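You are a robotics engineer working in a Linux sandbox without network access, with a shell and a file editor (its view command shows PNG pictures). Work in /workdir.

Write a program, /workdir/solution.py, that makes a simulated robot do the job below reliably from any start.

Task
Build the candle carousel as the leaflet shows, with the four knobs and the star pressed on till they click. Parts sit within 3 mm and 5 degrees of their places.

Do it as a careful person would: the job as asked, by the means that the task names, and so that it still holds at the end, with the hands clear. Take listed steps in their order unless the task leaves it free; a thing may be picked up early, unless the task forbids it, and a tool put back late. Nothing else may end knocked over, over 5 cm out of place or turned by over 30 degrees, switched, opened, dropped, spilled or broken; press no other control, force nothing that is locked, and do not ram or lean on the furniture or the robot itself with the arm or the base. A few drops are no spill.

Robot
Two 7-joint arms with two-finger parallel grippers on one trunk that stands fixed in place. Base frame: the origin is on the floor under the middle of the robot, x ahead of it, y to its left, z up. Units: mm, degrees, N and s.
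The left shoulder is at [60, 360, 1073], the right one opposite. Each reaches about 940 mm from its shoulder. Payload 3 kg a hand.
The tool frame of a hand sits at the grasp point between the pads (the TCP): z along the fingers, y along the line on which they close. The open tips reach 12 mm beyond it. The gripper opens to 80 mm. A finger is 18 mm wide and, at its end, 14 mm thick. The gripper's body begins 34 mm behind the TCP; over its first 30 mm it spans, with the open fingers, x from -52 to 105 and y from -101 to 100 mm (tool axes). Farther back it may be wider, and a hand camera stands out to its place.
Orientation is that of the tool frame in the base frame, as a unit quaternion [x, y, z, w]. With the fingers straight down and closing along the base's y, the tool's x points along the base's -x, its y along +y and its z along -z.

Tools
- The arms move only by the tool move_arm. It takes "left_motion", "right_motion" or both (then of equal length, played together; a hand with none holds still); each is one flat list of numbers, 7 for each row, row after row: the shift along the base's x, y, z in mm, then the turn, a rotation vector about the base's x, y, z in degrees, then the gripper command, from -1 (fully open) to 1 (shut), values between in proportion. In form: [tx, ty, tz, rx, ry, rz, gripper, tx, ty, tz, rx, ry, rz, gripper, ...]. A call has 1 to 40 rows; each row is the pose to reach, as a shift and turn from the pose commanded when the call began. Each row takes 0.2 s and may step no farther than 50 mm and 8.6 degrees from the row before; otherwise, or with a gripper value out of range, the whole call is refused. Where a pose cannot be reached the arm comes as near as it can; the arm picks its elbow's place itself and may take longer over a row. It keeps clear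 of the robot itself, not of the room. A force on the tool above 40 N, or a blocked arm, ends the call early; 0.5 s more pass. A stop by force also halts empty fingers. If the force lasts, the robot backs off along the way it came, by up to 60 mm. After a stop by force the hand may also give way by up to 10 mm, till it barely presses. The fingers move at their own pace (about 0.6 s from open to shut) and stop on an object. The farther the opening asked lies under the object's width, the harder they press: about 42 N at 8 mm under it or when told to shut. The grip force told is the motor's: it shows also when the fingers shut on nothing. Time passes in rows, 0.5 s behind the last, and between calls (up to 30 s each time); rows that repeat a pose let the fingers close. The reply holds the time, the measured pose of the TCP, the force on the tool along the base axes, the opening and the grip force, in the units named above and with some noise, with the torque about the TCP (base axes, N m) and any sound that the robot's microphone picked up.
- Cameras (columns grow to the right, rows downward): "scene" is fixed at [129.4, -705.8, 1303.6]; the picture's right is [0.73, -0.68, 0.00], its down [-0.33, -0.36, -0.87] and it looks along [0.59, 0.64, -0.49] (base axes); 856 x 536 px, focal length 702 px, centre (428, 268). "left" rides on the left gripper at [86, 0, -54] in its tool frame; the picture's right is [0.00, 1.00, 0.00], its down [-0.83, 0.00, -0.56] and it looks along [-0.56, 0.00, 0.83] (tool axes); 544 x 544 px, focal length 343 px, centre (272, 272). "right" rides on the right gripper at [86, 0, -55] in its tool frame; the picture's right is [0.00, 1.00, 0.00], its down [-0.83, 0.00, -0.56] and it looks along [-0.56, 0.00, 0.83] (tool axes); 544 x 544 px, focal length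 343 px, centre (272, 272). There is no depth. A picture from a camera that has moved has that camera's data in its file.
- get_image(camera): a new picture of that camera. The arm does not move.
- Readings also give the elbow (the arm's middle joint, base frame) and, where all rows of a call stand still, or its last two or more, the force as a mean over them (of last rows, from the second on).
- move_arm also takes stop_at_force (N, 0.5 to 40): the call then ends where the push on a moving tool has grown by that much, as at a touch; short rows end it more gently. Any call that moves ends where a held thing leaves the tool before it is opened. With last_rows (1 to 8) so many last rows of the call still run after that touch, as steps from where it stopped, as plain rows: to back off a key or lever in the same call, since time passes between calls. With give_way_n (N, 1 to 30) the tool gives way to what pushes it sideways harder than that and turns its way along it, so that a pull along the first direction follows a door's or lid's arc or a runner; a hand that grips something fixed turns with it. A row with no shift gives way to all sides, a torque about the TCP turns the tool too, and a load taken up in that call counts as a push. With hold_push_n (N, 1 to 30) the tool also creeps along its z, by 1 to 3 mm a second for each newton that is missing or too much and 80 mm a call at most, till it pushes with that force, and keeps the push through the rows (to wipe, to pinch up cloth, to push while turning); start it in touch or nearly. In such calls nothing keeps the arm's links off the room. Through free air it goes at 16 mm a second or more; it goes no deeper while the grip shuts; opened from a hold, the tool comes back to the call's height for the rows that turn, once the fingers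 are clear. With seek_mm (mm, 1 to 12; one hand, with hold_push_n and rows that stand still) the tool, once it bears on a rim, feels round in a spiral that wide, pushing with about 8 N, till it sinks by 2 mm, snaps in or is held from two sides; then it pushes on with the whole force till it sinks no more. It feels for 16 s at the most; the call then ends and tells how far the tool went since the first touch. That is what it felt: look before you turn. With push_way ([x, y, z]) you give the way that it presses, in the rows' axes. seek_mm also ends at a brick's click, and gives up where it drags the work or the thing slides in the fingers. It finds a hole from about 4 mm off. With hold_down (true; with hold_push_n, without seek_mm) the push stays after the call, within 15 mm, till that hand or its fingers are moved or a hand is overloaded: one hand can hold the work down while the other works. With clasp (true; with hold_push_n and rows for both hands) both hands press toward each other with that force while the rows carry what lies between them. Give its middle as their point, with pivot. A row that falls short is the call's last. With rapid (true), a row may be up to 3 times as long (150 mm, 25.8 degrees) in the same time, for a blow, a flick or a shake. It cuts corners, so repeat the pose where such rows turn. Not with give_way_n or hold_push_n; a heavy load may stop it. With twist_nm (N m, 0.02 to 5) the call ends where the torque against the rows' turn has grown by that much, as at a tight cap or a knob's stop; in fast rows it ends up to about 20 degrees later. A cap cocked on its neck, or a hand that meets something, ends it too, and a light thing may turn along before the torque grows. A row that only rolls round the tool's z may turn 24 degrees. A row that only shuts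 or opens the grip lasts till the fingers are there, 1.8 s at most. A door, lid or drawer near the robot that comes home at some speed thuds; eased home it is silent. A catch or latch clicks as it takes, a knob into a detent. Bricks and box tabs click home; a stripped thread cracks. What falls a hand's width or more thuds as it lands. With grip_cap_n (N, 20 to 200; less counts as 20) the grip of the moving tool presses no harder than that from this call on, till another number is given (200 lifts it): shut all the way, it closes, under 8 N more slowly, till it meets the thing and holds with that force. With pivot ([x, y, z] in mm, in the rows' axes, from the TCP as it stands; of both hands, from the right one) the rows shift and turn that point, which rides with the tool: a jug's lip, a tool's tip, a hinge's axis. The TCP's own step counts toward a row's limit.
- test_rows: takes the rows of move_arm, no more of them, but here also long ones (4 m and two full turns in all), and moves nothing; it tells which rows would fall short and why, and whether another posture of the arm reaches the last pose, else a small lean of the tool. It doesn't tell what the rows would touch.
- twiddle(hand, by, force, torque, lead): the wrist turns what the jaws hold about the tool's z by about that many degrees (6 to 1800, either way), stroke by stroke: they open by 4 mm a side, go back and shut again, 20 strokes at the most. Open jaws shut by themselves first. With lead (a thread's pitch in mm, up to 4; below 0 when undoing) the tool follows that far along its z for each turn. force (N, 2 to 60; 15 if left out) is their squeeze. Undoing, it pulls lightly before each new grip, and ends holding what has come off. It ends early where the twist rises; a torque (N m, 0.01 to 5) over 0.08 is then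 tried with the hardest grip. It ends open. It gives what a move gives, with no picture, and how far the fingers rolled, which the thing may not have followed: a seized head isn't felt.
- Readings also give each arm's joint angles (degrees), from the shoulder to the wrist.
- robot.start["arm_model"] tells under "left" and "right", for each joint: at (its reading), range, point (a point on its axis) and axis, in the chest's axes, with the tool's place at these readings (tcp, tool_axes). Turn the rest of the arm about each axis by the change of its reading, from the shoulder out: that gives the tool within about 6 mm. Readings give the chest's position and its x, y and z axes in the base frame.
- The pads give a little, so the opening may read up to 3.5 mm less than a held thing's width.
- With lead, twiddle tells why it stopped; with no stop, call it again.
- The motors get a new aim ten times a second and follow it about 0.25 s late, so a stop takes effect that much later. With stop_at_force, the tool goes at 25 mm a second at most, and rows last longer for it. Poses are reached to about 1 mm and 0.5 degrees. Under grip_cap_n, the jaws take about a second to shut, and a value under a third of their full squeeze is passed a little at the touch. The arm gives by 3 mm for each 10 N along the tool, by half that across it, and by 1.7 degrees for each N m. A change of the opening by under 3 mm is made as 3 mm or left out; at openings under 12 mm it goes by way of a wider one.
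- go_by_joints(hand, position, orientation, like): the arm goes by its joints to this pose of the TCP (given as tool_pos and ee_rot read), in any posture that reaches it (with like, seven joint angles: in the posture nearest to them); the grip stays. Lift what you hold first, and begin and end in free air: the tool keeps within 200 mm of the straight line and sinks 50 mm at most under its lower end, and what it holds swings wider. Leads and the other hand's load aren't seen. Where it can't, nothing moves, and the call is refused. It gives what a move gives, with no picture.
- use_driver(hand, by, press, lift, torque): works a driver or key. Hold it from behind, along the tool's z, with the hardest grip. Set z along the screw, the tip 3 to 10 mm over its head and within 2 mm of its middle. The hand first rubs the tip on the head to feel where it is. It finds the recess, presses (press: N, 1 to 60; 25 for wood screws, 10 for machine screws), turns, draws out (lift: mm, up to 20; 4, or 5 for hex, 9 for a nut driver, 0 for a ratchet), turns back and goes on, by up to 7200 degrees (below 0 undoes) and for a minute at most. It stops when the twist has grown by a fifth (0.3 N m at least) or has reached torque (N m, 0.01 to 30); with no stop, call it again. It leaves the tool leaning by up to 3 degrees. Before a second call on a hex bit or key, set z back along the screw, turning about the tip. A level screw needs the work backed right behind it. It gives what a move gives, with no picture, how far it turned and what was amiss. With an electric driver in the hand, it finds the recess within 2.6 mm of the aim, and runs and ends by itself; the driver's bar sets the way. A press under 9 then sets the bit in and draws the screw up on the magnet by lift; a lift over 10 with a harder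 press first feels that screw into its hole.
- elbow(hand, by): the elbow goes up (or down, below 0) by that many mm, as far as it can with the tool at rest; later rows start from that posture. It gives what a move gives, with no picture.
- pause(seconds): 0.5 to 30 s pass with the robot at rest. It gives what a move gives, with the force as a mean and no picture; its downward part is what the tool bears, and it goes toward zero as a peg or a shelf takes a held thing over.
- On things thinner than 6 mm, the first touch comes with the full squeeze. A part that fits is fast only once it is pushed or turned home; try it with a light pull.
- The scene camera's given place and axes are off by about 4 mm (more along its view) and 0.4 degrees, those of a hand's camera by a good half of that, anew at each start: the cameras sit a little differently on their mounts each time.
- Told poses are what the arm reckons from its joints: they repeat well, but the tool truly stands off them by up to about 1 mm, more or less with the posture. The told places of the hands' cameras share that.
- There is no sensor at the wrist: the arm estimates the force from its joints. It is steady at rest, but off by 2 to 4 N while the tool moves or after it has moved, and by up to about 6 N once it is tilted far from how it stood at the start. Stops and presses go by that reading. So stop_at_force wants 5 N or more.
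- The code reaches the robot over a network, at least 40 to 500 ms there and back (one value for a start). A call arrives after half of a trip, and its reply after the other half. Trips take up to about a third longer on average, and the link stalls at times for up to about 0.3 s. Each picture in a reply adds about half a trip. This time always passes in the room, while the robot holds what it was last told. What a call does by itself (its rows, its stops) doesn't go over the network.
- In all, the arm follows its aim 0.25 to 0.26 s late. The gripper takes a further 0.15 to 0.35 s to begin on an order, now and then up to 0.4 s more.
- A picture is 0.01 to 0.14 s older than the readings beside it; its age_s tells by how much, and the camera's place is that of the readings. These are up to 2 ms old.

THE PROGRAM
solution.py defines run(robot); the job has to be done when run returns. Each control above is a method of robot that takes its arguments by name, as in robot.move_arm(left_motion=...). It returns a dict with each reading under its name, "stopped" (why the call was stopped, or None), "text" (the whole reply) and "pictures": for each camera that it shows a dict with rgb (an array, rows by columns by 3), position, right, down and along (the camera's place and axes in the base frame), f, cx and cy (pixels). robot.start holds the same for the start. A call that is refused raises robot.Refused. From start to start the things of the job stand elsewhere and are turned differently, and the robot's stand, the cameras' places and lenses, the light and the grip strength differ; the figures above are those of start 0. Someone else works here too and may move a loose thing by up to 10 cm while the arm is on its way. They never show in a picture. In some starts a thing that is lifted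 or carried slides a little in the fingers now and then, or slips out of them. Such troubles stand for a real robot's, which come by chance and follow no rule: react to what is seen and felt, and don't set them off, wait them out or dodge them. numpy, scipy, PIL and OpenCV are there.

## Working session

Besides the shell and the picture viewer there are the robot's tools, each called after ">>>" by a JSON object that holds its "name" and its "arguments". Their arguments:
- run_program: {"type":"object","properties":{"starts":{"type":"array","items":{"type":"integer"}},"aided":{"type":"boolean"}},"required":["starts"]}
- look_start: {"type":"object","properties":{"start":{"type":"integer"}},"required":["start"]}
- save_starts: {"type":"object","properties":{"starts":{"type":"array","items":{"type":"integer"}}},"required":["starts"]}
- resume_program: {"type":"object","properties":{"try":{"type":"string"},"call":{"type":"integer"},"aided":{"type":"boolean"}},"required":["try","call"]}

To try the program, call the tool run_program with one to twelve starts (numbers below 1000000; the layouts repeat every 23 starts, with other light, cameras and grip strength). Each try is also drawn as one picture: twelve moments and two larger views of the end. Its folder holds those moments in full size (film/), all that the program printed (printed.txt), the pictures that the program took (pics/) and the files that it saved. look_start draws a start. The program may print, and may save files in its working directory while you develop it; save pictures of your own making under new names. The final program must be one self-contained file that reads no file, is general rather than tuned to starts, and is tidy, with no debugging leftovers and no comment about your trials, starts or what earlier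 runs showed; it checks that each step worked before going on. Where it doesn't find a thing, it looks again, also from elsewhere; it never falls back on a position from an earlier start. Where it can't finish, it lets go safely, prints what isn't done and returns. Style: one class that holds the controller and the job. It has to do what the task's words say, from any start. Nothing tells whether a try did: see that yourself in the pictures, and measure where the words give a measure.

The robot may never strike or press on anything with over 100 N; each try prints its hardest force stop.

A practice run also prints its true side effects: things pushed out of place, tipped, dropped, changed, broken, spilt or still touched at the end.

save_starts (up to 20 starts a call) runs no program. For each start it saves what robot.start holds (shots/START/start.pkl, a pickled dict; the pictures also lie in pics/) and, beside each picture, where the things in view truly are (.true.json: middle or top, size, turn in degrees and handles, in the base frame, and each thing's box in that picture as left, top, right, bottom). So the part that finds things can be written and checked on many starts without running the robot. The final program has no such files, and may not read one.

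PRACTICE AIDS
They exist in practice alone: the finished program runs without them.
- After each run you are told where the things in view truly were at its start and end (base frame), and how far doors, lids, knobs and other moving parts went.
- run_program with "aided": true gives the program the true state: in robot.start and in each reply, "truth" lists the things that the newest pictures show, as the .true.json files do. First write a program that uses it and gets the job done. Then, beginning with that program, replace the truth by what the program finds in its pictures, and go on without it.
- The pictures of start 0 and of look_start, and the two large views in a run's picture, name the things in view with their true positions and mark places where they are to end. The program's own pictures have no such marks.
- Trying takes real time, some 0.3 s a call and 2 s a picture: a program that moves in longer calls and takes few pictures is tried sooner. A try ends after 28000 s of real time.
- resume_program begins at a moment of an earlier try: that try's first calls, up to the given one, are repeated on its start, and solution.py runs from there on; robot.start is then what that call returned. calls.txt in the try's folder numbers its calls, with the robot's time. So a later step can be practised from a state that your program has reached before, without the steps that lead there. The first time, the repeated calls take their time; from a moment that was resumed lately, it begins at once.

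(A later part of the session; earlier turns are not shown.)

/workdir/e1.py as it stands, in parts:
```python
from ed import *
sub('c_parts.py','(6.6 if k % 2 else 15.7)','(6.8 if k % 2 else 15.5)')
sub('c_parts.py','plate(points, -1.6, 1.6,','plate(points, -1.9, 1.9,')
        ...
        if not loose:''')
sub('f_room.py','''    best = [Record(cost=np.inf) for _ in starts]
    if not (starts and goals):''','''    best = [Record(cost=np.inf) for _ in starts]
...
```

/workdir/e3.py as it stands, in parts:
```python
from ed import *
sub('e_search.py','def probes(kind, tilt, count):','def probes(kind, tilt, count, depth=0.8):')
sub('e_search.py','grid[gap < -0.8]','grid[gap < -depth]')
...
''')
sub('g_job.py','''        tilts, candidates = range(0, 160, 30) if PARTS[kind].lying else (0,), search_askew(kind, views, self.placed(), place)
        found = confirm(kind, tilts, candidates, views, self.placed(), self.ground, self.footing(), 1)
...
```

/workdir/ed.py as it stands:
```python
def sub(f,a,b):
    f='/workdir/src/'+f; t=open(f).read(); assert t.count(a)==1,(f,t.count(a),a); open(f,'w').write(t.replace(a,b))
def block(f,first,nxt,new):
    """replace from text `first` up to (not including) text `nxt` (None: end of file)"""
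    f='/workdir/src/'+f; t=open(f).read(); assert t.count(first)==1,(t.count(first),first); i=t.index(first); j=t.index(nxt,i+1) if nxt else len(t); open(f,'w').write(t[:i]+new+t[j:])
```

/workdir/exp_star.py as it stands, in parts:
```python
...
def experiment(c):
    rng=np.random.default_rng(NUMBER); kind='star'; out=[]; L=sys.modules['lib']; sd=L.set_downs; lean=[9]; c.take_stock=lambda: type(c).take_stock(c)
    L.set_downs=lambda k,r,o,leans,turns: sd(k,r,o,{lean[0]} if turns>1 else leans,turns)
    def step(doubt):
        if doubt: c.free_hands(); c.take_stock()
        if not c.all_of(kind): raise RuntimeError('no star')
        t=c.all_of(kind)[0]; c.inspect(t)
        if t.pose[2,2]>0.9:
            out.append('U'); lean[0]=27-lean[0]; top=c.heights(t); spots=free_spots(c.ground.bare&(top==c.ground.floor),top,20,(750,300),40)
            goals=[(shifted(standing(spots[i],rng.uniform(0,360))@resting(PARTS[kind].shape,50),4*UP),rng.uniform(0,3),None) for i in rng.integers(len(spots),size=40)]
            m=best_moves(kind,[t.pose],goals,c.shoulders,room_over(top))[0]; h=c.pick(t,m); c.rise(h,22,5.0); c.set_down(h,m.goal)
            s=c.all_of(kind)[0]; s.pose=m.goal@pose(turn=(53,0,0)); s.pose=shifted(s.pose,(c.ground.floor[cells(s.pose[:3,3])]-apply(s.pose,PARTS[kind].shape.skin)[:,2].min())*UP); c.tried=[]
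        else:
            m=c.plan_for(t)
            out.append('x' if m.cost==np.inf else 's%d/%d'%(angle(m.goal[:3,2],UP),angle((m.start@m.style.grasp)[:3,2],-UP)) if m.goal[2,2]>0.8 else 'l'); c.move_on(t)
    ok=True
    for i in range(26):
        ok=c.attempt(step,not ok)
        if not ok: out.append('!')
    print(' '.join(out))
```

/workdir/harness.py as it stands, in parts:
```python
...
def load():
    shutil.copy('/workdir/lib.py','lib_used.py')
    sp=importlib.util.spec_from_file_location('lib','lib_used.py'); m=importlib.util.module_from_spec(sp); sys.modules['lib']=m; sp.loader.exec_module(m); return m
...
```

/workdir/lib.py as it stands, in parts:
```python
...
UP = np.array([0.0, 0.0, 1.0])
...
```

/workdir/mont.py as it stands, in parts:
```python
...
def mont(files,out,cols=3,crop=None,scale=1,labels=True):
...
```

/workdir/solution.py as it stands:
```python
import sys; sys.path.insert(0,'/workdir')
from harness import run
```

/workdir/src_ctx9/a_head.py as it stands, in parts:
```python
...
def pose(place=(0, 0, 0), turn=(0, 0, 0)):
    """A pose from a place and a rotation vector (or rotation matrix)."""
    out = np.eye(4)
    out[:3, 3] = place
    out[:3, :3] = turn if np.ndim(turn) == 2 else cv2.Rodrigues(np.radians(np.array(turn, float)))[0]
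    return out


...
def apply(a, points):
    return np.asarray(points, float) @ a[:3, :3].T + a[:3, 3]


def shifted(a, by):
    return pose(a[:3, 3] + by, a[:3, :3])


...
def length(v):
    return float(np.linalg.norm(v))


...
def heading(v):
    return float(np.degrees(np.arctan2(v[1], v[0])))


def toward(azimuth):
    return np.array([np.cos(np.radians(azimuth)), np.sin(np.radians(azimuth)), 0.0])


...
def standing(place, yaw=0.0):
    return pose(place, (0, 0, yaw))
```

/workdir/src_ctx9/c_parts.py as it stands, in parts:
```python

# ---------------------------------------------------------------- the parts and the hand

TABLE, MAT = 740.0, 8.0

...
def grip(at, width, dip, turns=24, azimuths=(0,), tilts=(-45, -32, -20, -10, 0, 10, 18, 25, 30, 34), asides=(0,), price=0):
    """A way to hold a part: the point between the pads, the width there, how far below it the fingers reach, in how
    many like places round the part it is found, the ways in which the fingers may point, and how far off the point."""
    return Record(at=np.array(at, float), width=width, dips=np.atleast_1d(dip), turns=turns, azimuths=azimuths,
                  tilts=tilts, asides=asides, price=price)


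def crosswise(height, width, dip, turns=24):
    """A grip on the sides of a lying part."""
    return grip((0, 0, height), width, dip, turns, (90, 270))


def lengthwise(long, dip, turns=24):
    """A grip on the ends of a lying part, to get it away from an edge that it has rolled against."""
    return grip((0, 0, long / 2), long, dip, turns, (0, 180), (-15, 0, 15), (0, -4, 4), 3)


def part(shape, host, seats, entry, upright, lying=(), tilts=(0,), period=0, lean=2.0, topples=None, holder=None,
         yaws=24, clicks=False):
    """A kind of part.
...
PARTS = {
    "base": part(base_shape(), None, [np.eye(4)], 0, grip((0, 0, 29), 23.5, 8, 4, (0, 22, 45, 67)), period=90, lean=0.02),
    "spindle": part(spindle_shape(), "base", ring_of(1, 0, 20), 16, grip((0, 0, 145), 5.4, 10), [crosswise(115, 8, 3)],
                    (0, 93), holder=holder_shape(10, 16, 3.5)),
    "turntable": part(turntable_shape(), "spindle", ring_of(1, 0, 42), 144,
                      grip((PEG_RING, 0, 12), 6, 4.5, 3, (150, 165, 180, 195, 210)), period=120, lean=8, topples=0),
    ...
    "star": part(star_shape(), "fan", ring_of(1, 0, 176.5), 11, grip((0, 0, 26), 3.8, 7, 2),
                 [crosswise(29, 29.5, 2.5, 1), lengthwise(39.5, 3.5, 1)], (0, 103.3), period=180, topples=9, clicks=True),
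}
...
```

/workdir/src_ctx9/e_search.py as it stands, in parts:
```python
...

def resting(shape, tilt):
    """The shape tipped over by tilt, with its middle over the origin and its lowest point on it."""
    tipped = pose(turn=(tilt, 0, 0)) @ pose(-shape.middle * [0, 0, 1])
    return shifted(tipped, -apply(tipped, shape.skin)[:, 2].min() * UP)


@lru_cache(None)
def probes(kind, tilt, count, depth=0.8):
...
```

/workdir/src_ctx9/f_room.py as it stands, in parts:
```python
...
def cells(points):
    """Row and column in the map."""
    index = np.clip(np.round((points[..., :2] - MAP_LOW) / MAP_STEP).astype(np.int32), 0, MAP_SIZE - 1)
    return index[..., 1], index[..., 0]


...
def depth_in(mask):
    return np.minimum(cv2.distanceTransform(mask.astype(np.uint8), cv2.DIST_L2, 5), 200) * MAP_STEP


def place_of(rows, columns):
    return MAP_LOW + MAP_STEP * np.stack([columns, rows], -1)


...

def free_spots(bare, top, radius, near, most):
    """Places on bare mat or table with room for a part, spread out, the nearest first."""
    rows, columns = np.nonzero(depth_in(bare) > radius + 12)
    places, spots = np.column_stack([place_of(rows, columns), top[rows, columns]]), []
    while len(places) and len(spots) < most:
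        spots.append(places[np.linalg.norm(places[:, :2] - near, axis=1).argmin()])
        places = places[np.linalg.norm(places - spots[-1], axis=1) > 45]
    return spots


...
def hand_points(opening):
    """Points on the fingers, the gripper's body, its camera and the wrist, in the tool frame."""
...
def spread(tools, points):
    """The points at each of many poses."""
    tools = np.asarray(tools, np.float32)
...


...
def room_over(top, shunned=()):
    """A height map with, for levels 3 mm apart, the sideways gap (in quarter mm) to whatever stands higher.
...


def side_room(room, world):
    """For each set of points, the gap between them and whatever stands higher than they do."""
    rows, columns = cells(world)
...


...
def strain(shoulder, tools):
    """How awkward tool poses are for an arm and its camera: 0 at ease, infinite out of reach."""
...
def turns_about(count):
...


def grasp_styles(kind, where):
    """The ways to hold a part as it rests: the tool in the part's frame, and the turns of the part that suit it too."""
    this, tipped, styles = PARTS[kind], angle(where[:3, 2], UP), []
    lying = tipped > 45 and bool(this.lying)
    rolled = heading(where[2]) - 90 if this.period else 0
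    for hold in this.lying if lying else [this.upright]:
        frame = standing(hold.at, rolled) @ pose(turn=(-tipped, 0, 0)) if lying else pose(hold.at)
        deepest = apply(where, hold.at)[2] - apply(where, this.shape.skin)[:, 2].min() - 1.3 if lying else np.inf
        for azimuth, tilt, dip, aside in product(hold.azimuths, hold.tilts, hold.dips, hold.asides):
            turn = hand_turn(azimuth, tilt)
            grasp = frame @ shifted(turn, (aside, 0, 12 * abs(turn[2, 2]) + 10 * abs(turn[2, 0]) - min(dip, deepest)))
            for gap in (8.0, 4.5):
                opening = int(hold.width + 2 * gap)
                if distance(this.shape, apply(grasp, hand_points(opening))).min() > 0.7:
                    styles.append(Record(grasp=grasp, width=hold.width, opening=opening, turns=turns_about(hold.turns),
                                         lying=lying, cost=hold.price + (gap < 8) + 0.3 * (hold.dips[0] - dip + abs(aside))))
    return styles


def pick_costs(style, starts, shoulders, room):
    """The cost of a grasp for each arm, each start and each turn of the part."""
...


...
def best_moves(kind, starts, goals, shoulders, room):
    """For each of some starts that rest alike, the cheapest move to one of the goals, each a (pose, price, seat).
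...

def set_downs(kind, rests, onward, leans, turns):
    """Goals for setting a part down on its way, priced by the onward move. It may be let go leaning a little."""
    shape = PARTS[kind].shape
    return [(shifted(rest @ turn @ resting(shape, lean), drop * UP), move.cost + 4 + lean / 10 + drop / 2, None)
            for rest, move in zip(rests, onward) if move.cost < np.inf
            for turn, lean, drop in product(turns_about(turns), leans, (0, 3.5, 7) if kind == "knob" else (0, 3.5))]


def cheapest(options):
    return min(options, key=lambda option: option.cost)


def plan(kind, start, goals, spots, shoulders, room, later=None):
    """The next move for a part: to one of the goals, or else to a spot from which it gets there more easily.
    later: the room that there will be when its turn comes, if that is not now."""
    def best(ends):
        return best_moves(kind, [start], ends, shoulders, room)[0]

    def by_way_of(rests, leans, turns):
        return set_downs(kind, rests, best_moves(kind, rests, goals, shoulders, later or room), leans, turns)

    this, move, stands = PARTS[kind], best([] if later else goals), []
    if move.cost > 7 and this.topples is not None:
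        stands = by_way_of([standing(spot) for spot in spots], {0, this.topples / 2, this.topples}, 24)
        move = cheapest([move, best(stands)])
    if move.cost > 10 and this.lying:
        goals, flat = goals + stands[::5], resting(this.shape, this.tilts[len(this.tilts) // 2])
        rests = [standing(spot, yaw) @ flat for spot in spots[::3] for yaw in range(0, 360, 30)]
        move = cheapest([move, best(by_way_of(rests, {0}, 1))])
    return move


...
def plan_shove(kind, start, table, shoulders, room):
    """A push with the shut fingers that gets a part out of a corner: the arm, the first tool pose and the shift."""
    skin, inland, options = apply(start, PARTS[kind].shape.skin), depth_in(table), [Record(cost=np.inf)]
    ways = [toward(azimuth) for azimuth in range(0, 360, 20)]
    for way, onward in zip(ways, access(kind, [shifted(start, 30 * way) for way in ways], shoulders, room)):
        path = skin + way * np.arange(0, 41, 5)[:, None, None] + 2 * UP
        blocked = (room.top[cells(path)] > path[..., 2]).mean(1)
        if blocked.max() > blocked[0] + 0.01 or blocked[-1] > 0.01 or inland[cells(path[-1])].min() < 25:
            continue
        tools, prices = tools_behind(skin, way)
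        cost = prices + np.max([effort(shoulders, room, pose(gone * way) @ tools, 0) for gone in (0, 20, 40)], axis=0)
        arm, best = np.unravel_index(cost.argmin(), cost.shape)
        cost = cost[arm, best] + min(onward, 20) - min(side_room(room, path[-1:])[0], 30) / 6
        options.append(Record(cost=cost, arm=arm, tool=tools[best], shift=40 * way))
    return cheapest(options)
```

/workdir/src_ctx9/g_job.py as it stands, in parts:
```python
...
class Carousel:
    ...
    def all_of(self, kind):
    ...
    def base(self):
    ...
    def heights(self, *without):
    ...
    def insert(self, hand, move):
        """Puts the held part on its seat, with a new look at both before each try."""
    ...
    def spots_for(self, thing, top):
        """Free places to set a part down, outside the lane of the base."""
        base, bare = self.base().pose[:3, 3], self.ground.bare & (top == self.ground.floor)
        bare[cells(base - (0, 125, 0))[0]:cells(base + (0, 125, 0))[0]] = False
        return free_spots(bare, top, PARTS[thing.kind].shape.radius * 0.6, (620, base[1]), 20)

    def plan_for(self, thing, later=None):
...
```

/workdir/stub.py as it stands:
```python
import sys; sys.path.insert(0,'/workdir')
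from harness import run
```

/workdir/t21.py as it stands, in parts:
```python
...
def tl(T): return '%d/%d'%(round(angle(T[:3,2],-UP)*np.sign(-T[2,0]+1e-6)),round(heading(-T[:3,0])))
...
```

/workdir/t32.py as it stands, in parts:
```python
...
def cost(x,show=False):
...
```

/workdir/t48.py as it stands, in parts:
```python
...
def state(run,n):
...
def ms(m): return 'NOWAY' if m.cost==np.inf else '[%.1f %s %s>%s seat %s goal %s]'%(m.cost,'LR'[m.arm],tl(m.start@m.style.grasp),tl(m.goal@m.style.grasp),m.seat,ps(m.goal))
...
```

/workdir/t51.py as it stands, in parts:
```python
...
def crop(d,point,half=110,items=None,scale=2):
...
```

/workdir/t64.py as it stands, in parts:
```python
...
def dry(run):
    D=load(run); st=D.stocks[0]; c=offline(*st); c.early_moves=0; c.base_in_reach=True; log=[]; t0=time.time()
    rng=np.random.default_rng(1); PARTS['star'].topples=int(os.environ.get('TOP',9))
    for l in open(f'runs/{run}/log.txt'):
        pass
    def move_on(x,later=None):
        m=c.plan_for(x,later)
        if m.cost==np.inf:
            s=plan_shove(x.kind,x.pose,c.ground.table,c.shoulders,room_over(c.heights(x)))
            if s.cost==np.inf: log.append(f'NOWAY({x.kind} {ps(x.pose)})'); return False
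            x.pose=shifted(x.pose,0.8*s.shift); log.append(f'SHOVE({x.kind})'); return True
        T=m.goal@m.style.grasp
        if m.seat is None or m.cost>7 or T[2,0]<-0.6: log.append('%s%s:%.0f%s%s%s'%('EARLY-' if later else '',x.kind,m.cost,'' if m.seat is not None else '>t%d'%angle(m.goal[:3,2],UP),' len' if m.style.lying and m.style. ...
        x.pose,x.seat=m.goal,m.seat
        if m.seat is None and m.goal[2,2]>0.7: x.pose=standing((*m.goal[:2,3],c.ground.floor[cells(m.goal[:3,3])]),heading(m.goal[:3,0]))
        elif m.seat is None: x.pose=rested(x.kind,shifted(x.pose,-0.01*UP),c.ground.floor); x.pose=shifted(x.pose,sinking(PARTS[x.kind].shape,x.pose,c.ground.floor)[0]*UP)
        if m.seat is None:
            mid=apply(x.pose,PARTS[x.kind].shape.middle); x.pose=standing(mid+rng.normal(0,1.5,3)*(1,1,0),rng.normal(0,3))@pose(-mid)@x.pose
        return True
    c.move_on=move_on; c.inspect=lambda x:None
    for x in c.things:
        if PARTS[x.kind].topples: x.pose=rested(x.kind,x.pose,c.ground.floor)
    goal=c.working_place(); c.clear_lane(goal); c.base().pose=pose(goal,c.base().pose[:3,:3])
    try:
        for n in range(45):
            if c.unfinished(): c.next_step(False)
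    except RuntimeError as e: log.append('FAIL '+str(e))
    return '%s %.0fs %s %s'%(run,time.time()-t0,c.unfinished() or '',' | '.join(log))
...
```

```bash
cd /workdir; cat > /tmp/e.py <<'EOF'
import sys; sys.path.insert(0,'/workdir')
from ed import *
block('f_room.py','def free_spots(','\n\n# ------','''def free_spots(bare, top, radius, start, near):
    """Places on bare mat or table with room for a part, spread out round its start and round another point.
    Each has a price: a short way and ground to spare are better."""
    depth, spots = depth_in(bare), []
    rows, columns = np.nonzero(depth > radius + 12)
    places = np.column_stack([place_of(rows, columns), top[rows, columns]])
    for aim in [start] * 4 + [near] * 18:
        if len(places):
            spots.append(places[np.linalg.norm(places[:, :2] - aim, axis=1).argmin()])
            places = places[np.linalg.norm(places - spots[-1], axis=1) > 45]
    return [(spot, length(spot[:2] - start) / 250 + max(40 - depth[cells(spot)], 0) / 15) for spot in spots]
''')
sub('g_job.py','return free_spots(bare, top, PARTS[thing.kind].shape.radius * 0.6, (620, base[1]), 20)','return free_spots(bare, top, PARTS[thing.kind].shape.radius * 0.6, thing.pose[:2, 3], (620, base[1]))')
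block('f_room.py','def set_downs(','def cheapest','''def set_downs(kind, rests, onward, leans, turns):
    """Goals for setting a part down on its way, from (pose, price) pairs and the onward move from each.
    It may be let go leaning a little."""
    shape = PARTS[kind].shape
    return [(shifted(rest @ turn @ resting(shape, lean), drop * UP), price + move.cost + 3 + lean / 10 + drop / 2, None)
            for (rest, price), move in zip(rests, onward) if move.cost < np.inf
            for turn, lean, drop in product(turns_about(turns), leans, (0, 3.5, 7) if kind == "knob" else (0, 3.5))]


''')
sub('f_room.py','''        return set_downs(kind, rests, best_moves(kind, rests, goals, shoulders, later or room), leans, turns)
''','''        onward = best_moves(kind, [rest for rest, _ in rests], goals, shoulders, later or room)
        return set_downs(kind, rests, onward, leans, turns)
''')
sub('f_room.py','[standing(spot) for spot in spots]','[(standing(spot), price) for spot, price in spots]')
sub('f_room.py','[standing(spot, yaw) @ flat for spot in spots[::3] for yaw in range(0, 360, 30)]','[(standing(spot, yaw) @ flat, price) for spot, price in spots[::3] for yaw in range(0, 360, 30)]')
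sub('c_parts.py','''def crosswise(height, width, dip, turns=24):
    """A grip on the sides of a lying part."""
    return grip((0, 0, height), width, dip, turns, (90, 270))''','''def crosswise(height, width, dip, turns=24, **more):
    """A grip on the sides of a lying part."""
    return grip((0, 0, height), width, dip, turns, (90, 270), **more)''')
sub('c_parts.py','''                 [crosswise(29, 29.5, 2.5, 1), lengthwise(39.5, 3.5, 1)], (0, 103.3), period=180, topples=9, clicks=True),''','''                 [crosswise(29, 29.5, 2.5, 1, price=2), crosswise(0.5, 15.6, (9, 5.5), 1, tilts=(-20, -10, 0, 10, 20)),
                  crosswise(3, 15.6, 6, 1, tilts=(-45, -32, 32))], (0, 103.3), period=180, topples=18, clicks=True),''')
sub('f_room.py','''        cost = cost[arm, best] + min(onward, 20) - min(side_room(room, path[-1:])[0], 30) / 6
''','''        cost = cost[arm, best] + min(onward, 20) - min(side_room(room, path[-1:])[0], 30) / 6 - in_open[cells(path[-1])].min() / 10
''')
sub('f_room.py','''    ways = [toward(azimuth) for azimuth in range(0, 360, 20)]
''','''    ways, in_open = [toward(azimuth) for azimuth in range(0, 360, 20)], np.minimum(depth_in(room.top < TABLE + 50), 120)
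''')
EOF
python /tmp/e.py; python build.py; sed -i "s/get('TOP',9)/get('TOP',18)/; s/' len' if m.style.lying and m.style.width in(21,54,39.5) else ''/' len' if m.style.lying and m.style.width in(21,54,39.5) else ' sock' if m.style.width==15.6 else ' p%d'%angle((m.start@m.style.grasp)[:3,2],-UP)/" t64.py
cat > t82.py <<'EOF'
from t48 import *
run='032_start18'
c=state('022_start18',455); D=load(run); c.ground=D.stocks[-1][1]
x=c.all_of('star')[0]
R=[l for l in open(f'runs/{run}/log.txt') if l.startswith('   = star')]
seen=[]
for d in D.raw:
    p=[p for k,p,s in d['things'] if k=='star']
    if p and 'inspect' in d['stack'] and not any(length(p[0]-q)<4 for q in seen): seen.append(p[0])
for p in seen:
    x.pose=p; t=time.time(); m=c.plan_for(x); print(ps(p),ms(m),m.cost<np.inf and m.style.width,'%.0fs'%(time.time()-t),flush=True)
EOF
python t82.py & python t81.py 022_start45:star 022_start34:star 021_start36:star 021_start45:star; wait
```

```text
(597.3 377.4 758.7 | t100.3 az-40 yaw48.4) [13.6 L -45/-40>38/-36 seat None goal (681.6 332.2 750.2 | t18.0 az-30 yaw60.0)] 29.5 4s
(617.9 -157.3 759.2 | t104.4 az-110 yaw-21.2) [9.6 R 34/70>-61/132 seat None goal (613.3 -199.8 749.1 | t9.0 az-45 yaw45.0)] 29.5 2s
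(595.9 -137.5 760.4 | t110.5 az-116 yaw-38.2) NOWAY False 2s
(576.9 -158.2 742.9 | t4.4 az171 yaw53.0) [0.0 R 4/53>0/30 seat 0 goal (639.4 59.4 916.5 | t0.0 az0 yaw30.0)] 3.8 1s
(586.1 -115.4 760.4 | t119.8 az-122 yaw-45.1) NOWAY False 2s
(596.2 -91.0 759.5 | t118.5 az-149 yaw-68.4) [18.3 R 20/31>20/63 seat None goal (624.7 -89.3 762.0 | t103.3 az-120 yaw-30.0)] 15.6 2s
(582.2 -56.3 750.0 | t101.1 az-114 yaw-25.2) [16.7 R 20/66>24/59 seat None goal (624.7 -89.3 758.5 | t103.3 az-120 yaw-30.0)] 15.6 2s
(586.2 -48.5 750.0 | t101.2 az-116 yaw-27.6) [17.8 R 32/64>35/26 seat None goal (633.2 -97.8 762.0 | t103.3 az-150 yaw-60.0)] 15.6 2s
022_start45 [('(612.1 136.5 910.7 | t93.1 az137 yaw-132.4)', '0.38 0.93'), ('(593.8 148.3 906.3 | t31.2 az-145 yaw-41.2)', '0.22 0.63')] 30s
    NOWAY False
022_start34 [('(627.6 -18.2 922.4 | t105.5 az164 yaw-103.7)', '0.42 1.09')] 36s
    [9.9 L 34/-16>-63/51 seat None goal (659.2 223.2 749.1 | t9.0 az-135 yaw-45.0)] 29.5
021_start36 [('(643.1 23.5 912.9 | t93.4 az97 yaw-173.2)', '0.45 1.08'), ('(643.5 49.9 909.0 | t55.8 az-130 yaw-41.4)', '0.23 0.75')] 33s
    [18.3 L -20/-83>-10/-30 seat None goal (682.7 237.3 758.5 | t103.3 az150 yaw-120.0)] 29.5
021_start45 [('(632.6 135.1 914.7 | t97.8 az111 yaw-158.9)', '0.42 1.10')] 28s
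    NOWAY False
```

```bash
cd /workdir; cat > t83.py <<'EOF'
from t48 import *
from t51 import crop
run='032_start18'
c=state('022_start18',455); D=load(run); c.ground=D.stocks[-1][1]
x=c.all_of('star')[0]
ims=[]
for d in D.raw:
    p=[p for k,p,s in d['things'] if k=='star']
    if p and 'inspect' in d['stack'] and abs(p[0][1,3]+137.5)<1:
        x.pose=p[0]; ims.append(crop(d,x.pose[:3,3],90))
mont(ims,'v/m.png',2,scale=1)
room=room_over(c.heights(x))
for st in grasp_styles('star',x.pose):
    T=x.pose@st.grasp
    print(st.width,st.opening,tl(T),T[:3,3].round(),pick_costs(st,[x.pose],c.shoulders,room).ravel().round(1),[strain(s,T[None]).round(1) for s in c.shoulders],side_room(room,spread([T],hand_points(st.opening))))
EOF
python t83.py
```

```text
29.5 45 -45/64 [ 584. -162.  763.] [inf inf] [array([1.8]), array([1.2])] [-0.]
29.5 38 -45/64 [ 584. -162.  763.] [inf inf] [array([1.8]), array([1.2])] [-0.]
29.5 45 -32/64 [ 584. -162.  763.] [inf inf] [array([1.3]), array([0.6])] [-0.]
29.5 38 -32/64 [ 584. -162.  763.] [inf inf] [array([1.3]), array([0.6])] [-0.]
29.5 45 -20/64 [ 584. -162.  762.] [inf inf] [array([1.]), array([0.2])] [0.]
29.5 38 -20/64 [ 584. -162.  762.] [inf inf] [array([1.]), array([0.2])] [0.]
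29.5 45 -10/64 [ 584. -162.  761.] [inf inf] [array([inf]), array([0.1])] [0.]
29.5 38 -10/64 [ 584. -162.  761.] [inf inf] [array([inf]), array([0.1])] [0.]
29.5 45 0/64 [ 584. -162.  760.] [inf inf] [array([inf]), array([0.])] [0.]
29.5 38 0/64 [ 584. -162.  760.] [inf inf] [array([inf]), array([0.])] [0.]
29.5 45 10/64 [ 584. -162.  761.] [inf inf] [array([inf]), array([0.1])] [0.]
29.5 38 10/64 [ 584. -162.  761.] [inf inf] [array([inf]), array([0.1])] [0.]
29.5 45 18/64 [ 584. -162.  762.] [inf inf] [array([inf]), array([0.2])] [0.]
29.5 38 18/64 [ 584. -162.  762.] [inf inf] [array([inf]), array([0.2])] [0.]
29.5 45 25/64 [ 584. -162.  763.] [inf inf] [array([inf]), array([0.4])] [0.]
29.5 38 25/64 [ 584. -162.  763.] [inf inf] [array([inf]), array([0.4])] [0.]
29.5 45 30/64 [ 584. -162.  763.] [inf inf] [array([inf]), array([0.5])] [0.]
29.5 38 30/64 [ 584. -162.  763.] [inf inf] [array([inf]), array([0.5])] [0.]
29.5 45 34/64 [ 584. -162.  763.] [inf inf] [array([inf]), array([0.7])] [0.]
29.5 38 34/64 [ 584. -162.  763.] [inf inf] [array([inf]), array([0.7])] [0.]
29.5 45 -45/-116 [ 584. -162.  763.] [inf inf] [array([inf]), array([inf])] [0.]
29.5 38 -45/-116 [ 584. -162.  763.] [inf inf] [array([inf]), array([inf])] [0.]
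29.5 45 -32/-116 [ 584. -162.  763.] [inf inf] [array([2.8]), array([inf])] [0.]
29.5 38 -32/-116 [ 584. -162.  763.] [inf inf] [array([2.8]), array([inf])] [0.]
29.5 45 -20/-116 [ 584. -162.  762.] [inf inf] [array([0.5]), array([inf])] [0.]
29.5 38 -20/-116 [ 584. -162.  762.] [inf inf] [array([0.5]), array([inf])] [0.]
29.5 45 -10/-116 [ 584. -162.  761.] [inf inf] [array([0.1]), array([inf])] [0.]
29.5 38 -10/-116 [ 584. -162.  761.] [inf inf] [array([0.1]), array([inf])] [0.]
29.5 45 0/-116 [ 584. -162.  760.] [inf inf] [array([0.]), array([inf])] [0.]
29.5 38 0/-116 [ 584. -162.  760.] [inf inf] [array([0.]), array([inf])] [0.]
29.5 45 10/-116 [ 584. -162.  761.] [inf inf] [array([0.1]), array([inf])] [0.]
29.5 38 10/-116 [ 584. -162.  761.] [inf inf] [array([0.1]), array([inf])] [0.]
29.5 45 18/-116 [ 584. -162.  762.] [inf inf] [array([0.3]), array([inf])] [0.]
29.5 38 18/-116 [ 584. -162.  762.] [inf inf] [array([0.3]), array([inf])] [0.]
29.5 45 25/-116 [ 584. -162.  763.] [inf inf] [array([0.4]), array([inf])] [0.]
29.5 38 25/-116 [ 584. -162.  763.] [inf inf] [array([0.4]), array([inf])] [0.]
29.5 45 30/-116 [ 584. -162.  763.] [inf inf] [array([0.6]), array([inf])] [0.]
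29.5 38 30/-116 [ 584. -162.  763.] [inf inf] [array([0.6]), array([inf])] [0.]
29.5 45 34/-116 [ 584. -162.  763.] [inf inf] [array([0.8]), array([inf])] [-0.]
29.5 38 34/-116 [ 584. -162.  763.] [inf inf] [array([0.8]), array([inf])] [-0.]
15.6 31 -20/64 [ 596. -138.  766.] [inf 0.3] [array([0.9]), array([0.2])] [9.5]
15.6 24 -20/64 [ 596. -138.  766.] [inf 1.3] [array([0.9]), array([0.2])] [9.5]
15.6 31 -20/64 [ 596. -138.  769.] [inf 1.4] [array([0.9]), array([0.2])] [9.5]
15.6 24 -20/64 [ 596. -138.  769.] [inf 2.4] [array([0.9]), array([0.2])] [9.5]
15.6 31 -10/64 [ 596. -138.  765.] [inf 0.1] [array([0.8]), array([0.1])] [35.5]
15.6 24 -10/64 [ 596. -138.  765.] [inf 1.1] [array([0.8]), array([0.1])] [35.5]
15.6 31 -10/64 [ 596. -138.  768.] [inf 1.1] [array([0.8]), array([0.1])] [41.75]
15.6 24 -10/64 [ 596. -138.  768.] [inf 2.1] [array([0.8]), array([0.1])] [41.75]
15.6 31 0/64 [ 596. -138.  763.] [inf  0.] [array([inf]), array([0.])] [41.75]
15.6 24 0/64 [ 596. -138.  763.] [inf  1.] [array([inf]), array([0.])] [44.5]
15.6 31 0/64 [ 596. -138.  767.] [inf 1.1] [array([inf]), array([0.])] [41.75]
15.6 24 0/64 [ 596. -138.  767.] [inf 2.1] [array([inf]), array([0.])] [44.5]
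15.6 31 10/64 [ 596. -138.  765.] [inf 0.1] [array([inf]), array([0.1])] [40.]
15.6 24 10/64 [ 596. -138.  765.] [inf 1.1] [array([inf]), array([0.1])] [42.75]
15.6 31 10/64 [ 596. -138.  768.] [inf 1.1] [array([inf]), array([0.1])] [40.]
15.6 24 10/64 [ 596. -138.  768.] [inf 2.1] [array([inf]), array([0.1])] [42.75]
15.6 31 20/64 [ 596. -138.  766.] [inf 0.2] [array([inf]), array([0.2])] [39.75]
15.6 24 20/64 [ 596. -138.  766.] [inf 1.2] [array([inf]), array([0.2])] [42.5]
15.6 31 20/64 [ 596. -138.  769.] [inf 1.3] [array([inf]), array([0.2])] [46.25]
15.6 24 20/64 [ 596. -138.  769.] [inf 2.3] [array([inf]), array([0.2])] [48.5]
15.6 31 -20/-116 [ 596. -138.  766.] [0.3 inf] [array([0.3]), array([inf])] [36.75]
15.6 24 -20/-116 [ 596. -138.  766.] [1.3 inf] [array([0.3]), array([inf])] [36.75]
15.6 31 -20/-116 [ 596. -138.  769.] [1.3 inf] [array([0.3]), array([inf])] [36.75]
15.6 24 -20/-116 [ 596. -138.  769.] [2.3 inf] [array([0.3]), array([inf])] [36.75]
15.6 31 -10/-116 [ 596. -138.  765.] [0.1 inf] [array([0.1]), array([inf])] [23.25]
15.6 24 -10/-116 [ 596. -138.  765.] [1.1 inf] [array([0.1]), array([inf])] [23.25]
15.6 31 -10/-116 [ 596. -138.  768.] [1.1 inf] [array([0.1]), array([inf])] [23.25]
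15.6 24 -10/-116 [ 596. -138.  768.] [2.1 inf] [array([0.1]), array([inf])] [23.25]
15.6 31 0/-116 [ 596. -138.  763.] [1.8 inf] [array([0.]), array([inf])] [11.5]
15.6 24 0/-116 [ 596. -138.  763.] [2.8 inf] [array([0.]), array([inf])] [11.5]
15.6 31 0/-116 [ 596. -138.  767.] [2.4 inf] [array([0.]), array([inf])] [11.5]
15.6 24 0/-116 [ 596. -138.  767.] [3.4 inf] [array([0.]), array([inf])] [11.5]
15.6 31 10/-116 [ 596. -138.  765.] [inf inf] [array([0.1]), array([inf])] [0.5]
15.6 24 10/-116 [ 596. -138.  765.] [inf inf] [array([0.1]), array([inf])] [0.5]
15.6 31 10/-116 [ 596. -138.  768.] [inf inf] [array([0.1]), array([inf])] [0.5]
15.6 24 10/-116 [ 596. -138.  768.] [inf inf] [array([0.1]), array([inf])] [0.5]
15.6 31 20/-116 [ 596. -138.  766.] [inf inf] [array([0.3]), array([inf])] [-0.]
15.6 24 20/-116 [ 596. -138.  766.] [inf inf] [array([0.3]), array([inf])] [-0.]
15.6 31 20/-116 [ 596. -138.  769.] [inf inf] [array([0.3]), array([inf])] [-0.]
15.6 24 20/-116 [ 596. -138.  769.] [inf inf] [array([0.3]), array([inf])] [-0.]
15.6 31 -45/64 [ 595. -140.  769.] [inf inf] [array([1.8]), array([1.2])] [-0.]
15.6 24 -45/64 [ 595. -140.  769.] [inf inf] [array([1.8]), array([1.2])] [-0.]
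15.6 31 -32/64 [ 595. -140.  769.] [inf inf] [array([1.2]), array([0.6])] [-0.]
15.6 24 -32/64 [ 595. -140.  769.] [inf inf] [array([1.2]), array([0.6])] [-0.]
15.6 31 32/64 [ 595. -140.  769.] [inf 0.6] [array([inf]), array([0.6])] [46.25]
15.6 24 32/64 [ 595. -140.  769.] [inf 1.6] [array([inf]), array([0.6])] [48.5]
15.6 31 -45/-116 [ 595. -140.  769.] [inf inf] [array([inf]), array([inf])] [46.25]
15.6 24 -45/-116 [ 595. -140.  769.] [inf inf] [array([inf]), array([inf])] [48.5]
15.6 31 -32/-116 [ 595. -140.  769.] [1.5 inf] [array([1.5]), array([inf])] [46.25]
15.6 24 -32/-116 [ 595. -140.  769.] [2.5 inf] [array([1.5]), array([inf])] [48.5]
15.6 31 32/-116 [ 595. -140.  769.] [inf inf] [array([0.7]), array([inf])] [-0.]
15.6 24 32/-116 [ 595. -140.  769.] [inf inf] [array([0.7]), array([inf])] [-0.]
```

View /workdir/v/m.png

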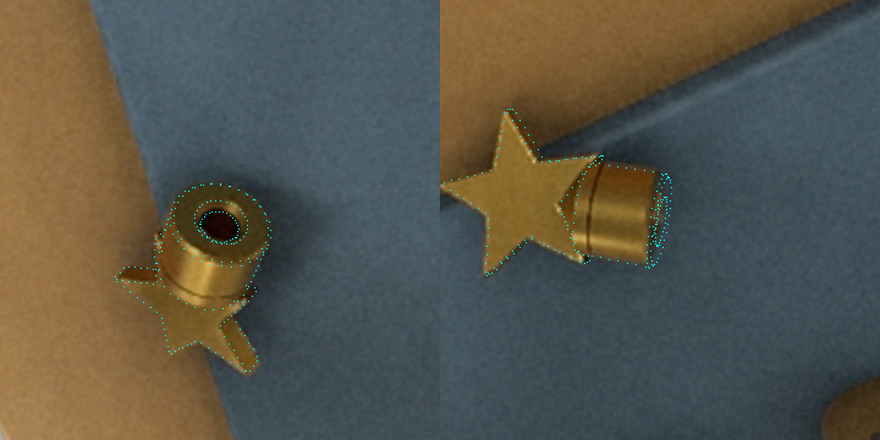

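```bash
cd /workdir; cat > /tmp/e.py <<'EOF'
import sys; sys.path.insert(0,'/workdir')
from ed import *
block('e_search.py','def resting(','@lru_cache','''def resting(shape, tilt, roll=0):
    """The shape rolled about its axis and tipped over by tilt, with its middle over the origin and its lowest point on it."""
    tipped = pose(turn=(tilt, 0, 0)) @ standing(-shape.middle * UP, roll)
    return shifted(tipped, -apply(tipped, shape.skin)[:, 2].min() * UP)


''')
sub('f_room.py','''def grasp_styles(kind, where):''','''def roll_of(kind, where):
    """How far a lying part is rolled about its own axis; 0 if it is round."""
    return 90 - heading(where[2]) if PARTS[kind].period else 0


def grasp_styles(kind, where):''')
sub('f_room.py','''    rolled = heading(where[2]) - 90 if this.period else 0
''','')
sub('f_room.py','standing(hold.at, rolled) @','standing(hold.at, -roll_of(kind, where)) @')
sub('f_room.py','''        goals, flat = goals + stands[::5], resting(this.shape, this.tilts[len(this.tilts) // 2])
''','''        goals, flat = goals + stands[::5], resting(this.shape, this.tilts[len(this.tilts) // 2], roll_of(kind, start))
''')
EOF
python /tmp/e.py; python build.py; python t82.py & python t81.py 022_start45:star 022_start34:star 021_start36:star 021_start45:star; wait
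```

```text
(597.3 377.4 758.7 | t100.3 az-40 yaw48.4) [13.4 L 0/-40>-3/-120 seat None goal (699.7 348.7 758.5 | t103.3 az-120 yaw-31.9)] 15.6 4s
(617.9 -157.3 759.2 | t104.4 az-110 yaw-21.2) [9.6 R 34/70>-61/132 seat None goal (613.3 -199.8 749.1 | t9.0 az-45 yaw45.0)] 29.5 2s
(595.9 -137.5 760.4 | t110.5 az-116 yaw-38.2) [13.9 R 0/64>-7/60 seat None goal (624.7 -101.3 762.2 | t103.3 az-120 yaw-37.7)] 15.6 3s
(576.9 -158.2 742.9 | t4.4 az171 yaw53.0) [0.0 R 4/53>0/30 seat 0 goal (639.4 59.4 916.5 | t0.0 az0 yaw30.0)] 3.8 1s
(586.1 -115.4 760.4 | t119.8 az-122 yaw-45.1) [14.0 R 20/58>4/60 seat None goal (624.7 -95.3 761.3 | t103.3 az-120 yaw-36.2)] 15.6 3s
(596.2 -91.0 759.5 | t118.5 az-149 yaw-68.4) [14.3 R 20/31>5/90 seat None goal (613.0 -86.1 760.4 | t103.3 az-90 yaw-4.8)] 15.6 3s
(582.2 -56.3 750.0 | t101.1 az-114 yaw-25.2) [16.2 R 20/66>22/60 seat None goal (624.7 -89.3 758.5 | t103.3 az-120 yaw-31.9)] 15.6 3s
(586.2 -48.5 750.0 | t101.2 az-116 yaw-27.6) [15.9 R 32/64>34/60 seat None goal (624.7 -89.3 758.5 | t103.3 az-120 yaw-32.2)] 15.6 3s
022_start45 [('(612.1 136.5 910.7 | t93.1 az137 yaw-132.4)', '0.38 0.93'), ('(593.8 148.3 906.3 | t31.2 az-145 yaw-41.2)', '0.22 0.63')] 33s
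    NOWAY False
022_start34 [('(627.6 -18.2 922.4 | t105.5 az164 yaw-103.7)', '0.42 1.09')] 32s
    [9.9 L 34/-16>-63/51 seat None goal (659.2 223.2 749.1 | t9.0 az-135 yaw-45.0)] 29.5
021_start36 [('(643.1 23.5 912.9 | t93.4 az97 yaw-173.2)', '0.45 1.08'), ('(643.5 49.9 909.0 | t55.8 az-130 yaw-41.4)', '0.23 0.75')] 29s
    [18.3 L -20/-83>-10/-30 seat None goal (682.7 237.3 758.5 | t103.3 az150 yaw-119.7)] 29.5
021_start45 [('(632.6 135.1 914.7 | t97.8 az111 yaw-158.9)', '0.42 1.10')] 21s
    NOWAY False
```

```bash
cd /workdir; sed -i 's/lean\[0\]=27-lean\[0\]; //; s/lean=\[9\]/lean=[18]/; s/range(26)/range(22)/' exp_star.py; cp exp_star.py exp.py; echo '["022_start36",449]' > resume.json; cp stub.py solution.py
```

```text
(no output)
```

>>> {"name": "resume_program", "arguments": {"try": "022_start36", "call": 449}}

```text
start 36: the program ran to its end; ended at 2354 s after 621 calls; force stops 0; side effects: none; picture: runs/033_start36/film.png
truly, at the start (base frame, mm): carousel base middle [760.0, 7.0, 758.0], turned -90.0 degrees; steel spindle middle [804.0, 187.0, 833.0], turned -101.0 degrees; white turntable middle [642.0, 442.0, 768.0], turned 109.0 degrees; fir tree middle [643.0, 258.0, 775.0], turned 79.0 degrees; fir tree middle [590.0, 288.0, 775.0], turned 180.0 degrees; fir tree middle [744.0, 228.0, 775.0], turned 54.0 degrees; turned pillar middle [845.0, -145.0, 814.0], turned -90.0 degrees; turned pillar middle [844.0, -200.0, 814.0], turned -90.0 degrees; turned pillar middle [785.0, -145.0, 814.0], turned -90.0 degrees; turned pillar middle [784.0, -200.0, 814.0], turned -90.0 degrees; red cross brace middle [872.0, -315.0, 758.0], turned -87.0 degrees; little red candle middle [690.0, -155.0, 778.0], turned -90.0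 degrees; little red candle middle [689.0, -221.0, 778.0], turned -90.0 degrees; little red candle middle [689.0, -287.0, 778.0], turned -90.0 degrees; little red candle middle [689.0, -353.0, 778.0], turned -90.0 degrees; fan wheel middle [859.0, 345.0, 759.0], turned 155.0 degrees
truly, at the end (base frame, mm): carousel base middle [637.0, 43.0, 758.0], turned -93.0 degrees; steel spindle middle [637.0, 43.0, 843.0], turned -114.0 degrees; white turntable middle [638.0, 43.0, 795.0], turned 21.0 degrees; fir tree middle [658.0, 68.0, 815.0], turned -5.0 degrees; fir tree middle [649.0, 12.0, 815.0], turned -130.0 degrees; fir tree middle [606.0, 48.0, 815.0], turned 62.0 degrees; turned pillar middle [585.0, -4.0, 824.0], turned -78.0 degrees; turned pillar middle [590.0, 95.0, 824.0], turned -92.0 degrees; turned pillar middle [689.0, 90.0, 824.0], turned -63.0 degrees; red cross brace middle [637.0, 42.0, 877.0], turned -48.0 degrees; little red candle middle [642.0, 124.0, 791.0], turned -61.0 degrees; little red candle middle [557.0, 48.0, 791.0], turned -62.0 degrees; little red candle middle [718.0, 39.0, 791.0], turned -168.0 degrees; little red candle middle [633.0, -37.0, 791.0], turned -41.0 degrees; fan wheel middle [637.0, 43.0, 905.0], turned 81.0 degrees; pillar knob middle [585.0, -4.0, 888.0], turned 83.0 degrees
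Hitch: setting an array element with a sequence. The requested array would exceed the maximum number of dimension of 1.
Hitch: setting an array element with a sequence. The requested array would exceed the maximum number of dimension of 1.
Hitch: setting an array element with a sequence. The requested array would exceed the maximum number of dimension of 1.
Hitch: setting an array element with a sequence. The requested array would exceed the maximum number of dimension of 1.
Hitch: setting an array element with a sequence. The requested array would exceed the maximum number of dimension of 1.
Hitch: setting an array element with a sequence. The requested array would exceed the maximum number of dimension of 1.
Hitch: setting an array element with a sequence. The requested array would exceed the maximum number of dimension of 1.
Hitch: setting an array element with a sequence. The requested array would exceed the maximum number of dimension of 1.
Hitch: setting an array element with a sequence. The requested array would exceed the maximum number of dimension of 1.
Hitch: setting an array element with a sequence. The requested array would exceed the maximum number of dimension of 1.
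Hitch: setting an array element with a sequence. The requested array would exceed the maximum number of dimension of 1.
Hitch: setting an array element with a sequence. The requested array would exceed the maximum number of dimension of 1.
Hitch: setting an array element with a sequence. The requested array would exceed the maximum number of dimension of 1.
Hitch: setting an array element with a sequence. The requested array would exceed the maximum number of dimension of 1.
Hitch: setting an array element with a sequence. The requested array would exceed the maximum number of dimension of 1.
Hitch: setting an array element with a sequence. The requested array would exceed the maximum number of dimension of 1.
Hitch: setting an array element with a sequence. The requested array would exceed the maximum number of dimension of 1.
Hitch: setting an array element with a sequence. The requested array would exceed the maximum number of dimension of 1.
Hitch: setting an array element with a sequence. The requested array would exceed the maximum number of dimension of 1.
Hitch: setting an array element with a sequence. The requested array would exceed the maximum number of dimension of 1.
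l s17/34 U ! U ! U ! U ! U ! U ! U ! U ! U ! U ! U ! U ! U ! U ! U ! U ! U ! U ! U ! U !
```

```bash
cd /workdir; sed -i 's/spots=free_spots(c.ground.bare&(top==c.ground.floor),top,20,(750,300),40)/spots=[s for s,_ in free_spots(c.ground.bare\&(top==c.ground.floor),top,20,(720,-250),(750,300))]/' exp_star.py; cp exp_star.py exp.py; grep -n free_spots exp.py | cut -c1-220; grep -v "^ *#\|stock \|view \|look_at" runs/033_start36/log.txt | head -24 | cut -c1-200
```

```text
10:            out.append('U'); top=c.heights(t); spots=[s for s,_ in free_spots(c.ground.bare&(top==c.ground.floor),top,20,(720,-250),(750,300))]
> inspect star(678.6 301.9 758.5 | t100.3 az-46 yaw42.2)  [0]
   = star(679.4 301.5 758.5 | t103.3 az-46 yaw42.4)
> plan_for star(679.4 301.5 758.5 | t103.3 az-46 yaw42.4)  [11]
< plan_for move[14.8 arm0 seatNone open31 pick(679.7 301.1 761.4 | t180.0 az-172 yaw134.1) put(661.9 324.3 761.4 | t180.0 az57 yaw60.0)]
> plan_for star(679.4 301.5 758.5 | t103.3 az-46 yaw42.4) None  [13]
< plan_for move[14.8 arm0 seatNone open31 pick(679.7 301.1 761.4 | t180.0 az-172 yaw134.1) put(661.9 324.3 761.4 | t180.0 az57 yaw60.0)]
> pick star(679.4 301.5 758.5 | t103.3 az-46 yaw42.4) move[14.8 arm0 seatNone open31 pick(679.7 301.1 761.4 | t180.0 az-172 yaw134.1) put(661.9 324.3 761.4 | t180.0 az57 yaw60.0)]  [15]
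     fit pick 0.32/620 (679.3 301.2 758.5 | t102.9 az-46 yaw42.5) d[-0.  -0.3  0.1]
> set_down left (662.2 324.7 758.5 | t103.3 az-120 yaw-31.7)  [32]
 > measure_held left .  [38]
     fit measure_held 0.52/472 (662.7 326.2 788.8 | t102.6 az-120 yaw-31.6) d[1.  1.6 0.8]
 < measure_held True
 > let_go left  [44]
 < let_go (663.1 325.1 759.4 | t103.3 az-120 yaw-31.9)
> inspect star(663.1 325.1 759.4 | t103.3 az-120 yaw-31.9)  [48]
   = star(662.2 324.0 758.5 | t103.3 az-121 yaw-32.8)
> plan_for star(662.2 324.0 758.5 | t103.3 az-121 yaw-32.8)  [61]
< plan_for move[10.2 arm0 seatNone open45 pick(647.7 299.9 764.8 | t146.0 az59 yaw-121.1) put(628.1 322.5 778.9 | t128.5 az156 yaw160.9)]
> plan_for star(662.2 324.0 758.5 | t103.3 az-121 yaw-32.8) None  [65]
< plan_for move[10.2 arm0 seatNone open45 pick(647.7 299.9 764.8 | t146.0 az59 yaw-121.1) put(628.1 322.5 778.9 | t128.5 az156 yaw160.9)]
> pick star(662.2 324.0 758.5 | t103.3 az-121 yaw-32.8) move[10.2 arm0 seatNone open45 pick(647.7 299.9 764.8 | t146.0 az59 yaw-121.1) put(628.1 322.5 778.9 | t128.5 az156 yaw160.9)]  [68]
     fit pick 0.38/510 (661.2 323.3 758.5 | t103.4 az-121 yaw-32.6) d[-1.  -0.7  0. ]
> set_down left (624.7 325.1 750.2 | t18.0 az165 yaw-105.0)  [89]
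 > measure_held left .  [97]
```

>>> {"name": "resume_program", "arguments": {"try": "022_start36", "call": 449}}

```text
start 36: the program ran to its end; ended at 1176 s after 36 calls; force stops 0; side effects: none; picture: runs/034_start36/film.png
truly, at the start (base frame, mm): carousel base middle [760.0, 7.0, 758.0], turned -90.0 degrees; steel spindle middle [804.0, 187.0, 833.0], turned -101.0 degrees; white turntable middle [642.0, 442.0, 768.0], turned 109.0 degrees; fir tree middle [643.0, 258.0, 775.0], turned 79.0 degrees; fir tree middle [590.0, 288.0, 775.0], turned 180.0 degrees; fir tree middle [744.0, 228.0, 775.0], turned 54.0 degrees; turned pillar middle [845.0, -145.0, 814.0], turned -90.0 degrees; turned pillar middle [844.0, -200.0, 814.0], turned -90.0 degrees; turned pillar middle [785.0, -145.0, 814.0], turned -90.0 degrees; turned pillar middle [784.0, -200.0, 814.0], turned -90.0 degrees; red cross brace middle [872.0, -315.0, 758.0], turned -87.0 degrees; little red candle middle [690.0, -155.0, 778.0], turned -90.0 degrees; little red candle middle [689.0, -221.0, 778.0], turned -90.0 degrees; little red candle middle [689.0, -287.0, 778.0], turned -90.0 degrees; little red candle middle [689.0, -353.0, 778.0], turned -90.0 degrees; fan wheel middle [859.0, 345.0, 759.0], turned 155.0 degrees
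truly, at the end (base frame, mm): carousel base middle [637.0, 43.0, 758.0], turned -93.0 degrees; steel spindle middle [637.0, 43.0, 843.0], turned -114.0 degrees; white turntable middle [638.0, 43.0, 795.0], turned 21.0 degrees; fir tree middle [658.0, 68.0, 815.0], turned -5.0 degrees; fir tree middle [606.0, 48.0, 815.0], turned 62.0 degrees; turned pillar middle [585.0, -4.0, 824.0], turned -78.0 degrees; turned pillar middle [590.0, 95.0, 824.0], turned -92.0 degrees; turned pillar middle [689.0, 90.0, 824.0], turned -63.0 degrees; red cross brace middle [637.0, 42.0, 877.0], turned -48.0 degrees; little red candle middle [642.0, 124.0, 791.0], turned -61.0 degrees; little red candle middle [557.0, 48.0, 791.0], turned -62.0 degrees; little red candle middle [718.0, 39.0, 791.0], turned -168.0 degrees; little red candle middle [633.0, -37.0, 791.0], turned -41.0 degrees; fan wheel middle [637.0, 43.0, 905.0], turned 81.0 degrees; pillar knob middle [585.0, -4.0, 888.0], turned 83.0 degrees; pillar knob middle [590.0, 95.0, 888.0], turned 113.0 degrees
           ^^^^^^^^
AttributeError: 'types.SimpleNamespace' object has no attribute 'arm'
```

```bash
cd /workdir; grep -v "^ *#\|stock \|view \|look_at" runs/034_start36/log.txt | tail -n +22 | cut -c1-200
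```

```text
     fit pick 0.37/507 (662.0 322.5 758.6 | t103.5 az-120 yaw-32.2) d[ 0.2 -0.9  0.1]
> set_down left (624.7 325.1 750.2 | t18.0 az165 yaw-105.0)  [87]
 > measure_held left .  [95]
     fit measure_held 0.35/484 (624.5 325.5 774.3 | t17.5 az166 yaw-103.8) d[-5.7  2.6  0. ]
 < measure_held True
 > let_go left  [99]
 < let_go (624.5 325.1 751.6 | t17.5 az165 yaw-105.0)
> inspect star(624.5 325.1 751.6 | t0.0 az164 yaw-105.0)  [102]
   = star(626.8 324.8 748.0 | t0.0 az-19 yaw75.1)
> pick star(626.8 324.8 748.0 | t0.0 az-19 yaw75.1) nomove  [114]
!! pick: AttributeError("'types.SimpleNamespace' object has no attribute 'arm'")
Traceback (most recent call last):
  File "/workdir/harness.py", line 54, in g
    try: r=f(self,*a,**k)
           ~^^^^^^^^^^^^^
  File "/workdir/runs/034_start36/lib_used.py", line 1582, in pick
    hand, shape = self.hands[move.arm], PARTS[thing.kind].shape
                             ^^^^^^^^
AttributeError: 'types.SimpleNamespace' object has no attribute 'arm'

Traceback (most recent call last):
  File "/workdir/harness.py", line 105, in run
    g=dict(vars(L),ps=lambda p:ps(L,p),NUMBER=number()); exec(open('/workdir/exp.py').read(),g); g['experiment'](c)
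                                                                                                 ~~~~~~~~~~~~~~~^^^
  File "<string>", line 19, in experiment
  File "/workdir/runs/034_start36/lib_used.py", line 1869, in attempt
    step(*arguments)
    ~~~~^^^^^^^^^^^^
  File "<string>", line 12, in step
  File "/workdir/harness.py", line 54, in g
    try: r=f(self,*a,**k)
           ~^^^^^^^^^^^^^
  File "/workdir/runs/034_start36/lib_used.py", line 1582, in pick
    hand, shape = self.hands[move.arm], PARTS[thing.kind].shape
                             ^^^^^^^^
AttributeError: 'types.SimpleNamespace' object has no attribute 'arm'
```

```bash
cd /workdir; python - <<'EOF'
t=open('exp_star.py').read()
t=t.replace("@resting(PARTS[kind].shape,50),4*UP)","@pose(turn=(12,0,0))@pose(turn=(0,50,0)),13*UP)")
t=t.replace("s.pose=m.goal@pose(turn=(53,0,0));","s.pose=standing(m.goal[:3,3],heading(m.goal[:3,2])+90)@pose(turn=(103,0,0));")
open('exp_star.py','w').write(t); open('exp.py','w').write(t)
EOF
cat > /tmp/t.py <<'EOF'
import sys; sys.path.insert(0,'/workdir')
from t48 import *
c=state('022_start36',449); t=c.all_of('star')[0]; t.pose=standing((626.8,324.8,748),75); top=c.heights(t); rng=np.random.default_rng(0)
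spots=[s for s,_ in free_spots(c.ground.bare&(top==c.ground.floor),top,20,(720,-250),(750,300))]
goals=[(shifted(standing(spots[i],rng.uniform(0,360))@pose(turn=(12,0,0))@pose(turn=(0,50,0)),13*UP),rng.uniform(0,3),None) for i in rng.integers(len(spots),size=40)]
print(ms(best_moves('star',[t.pose],goals,c.shoulders,room_over(top))[0]))
EOF
python /tmp/t.py
```

```text
[1.3 L 25/-105>-28/-39 seat None goal (638.5 349.5 761.0 | t51.0 az-54 yaw-30.5)]
```

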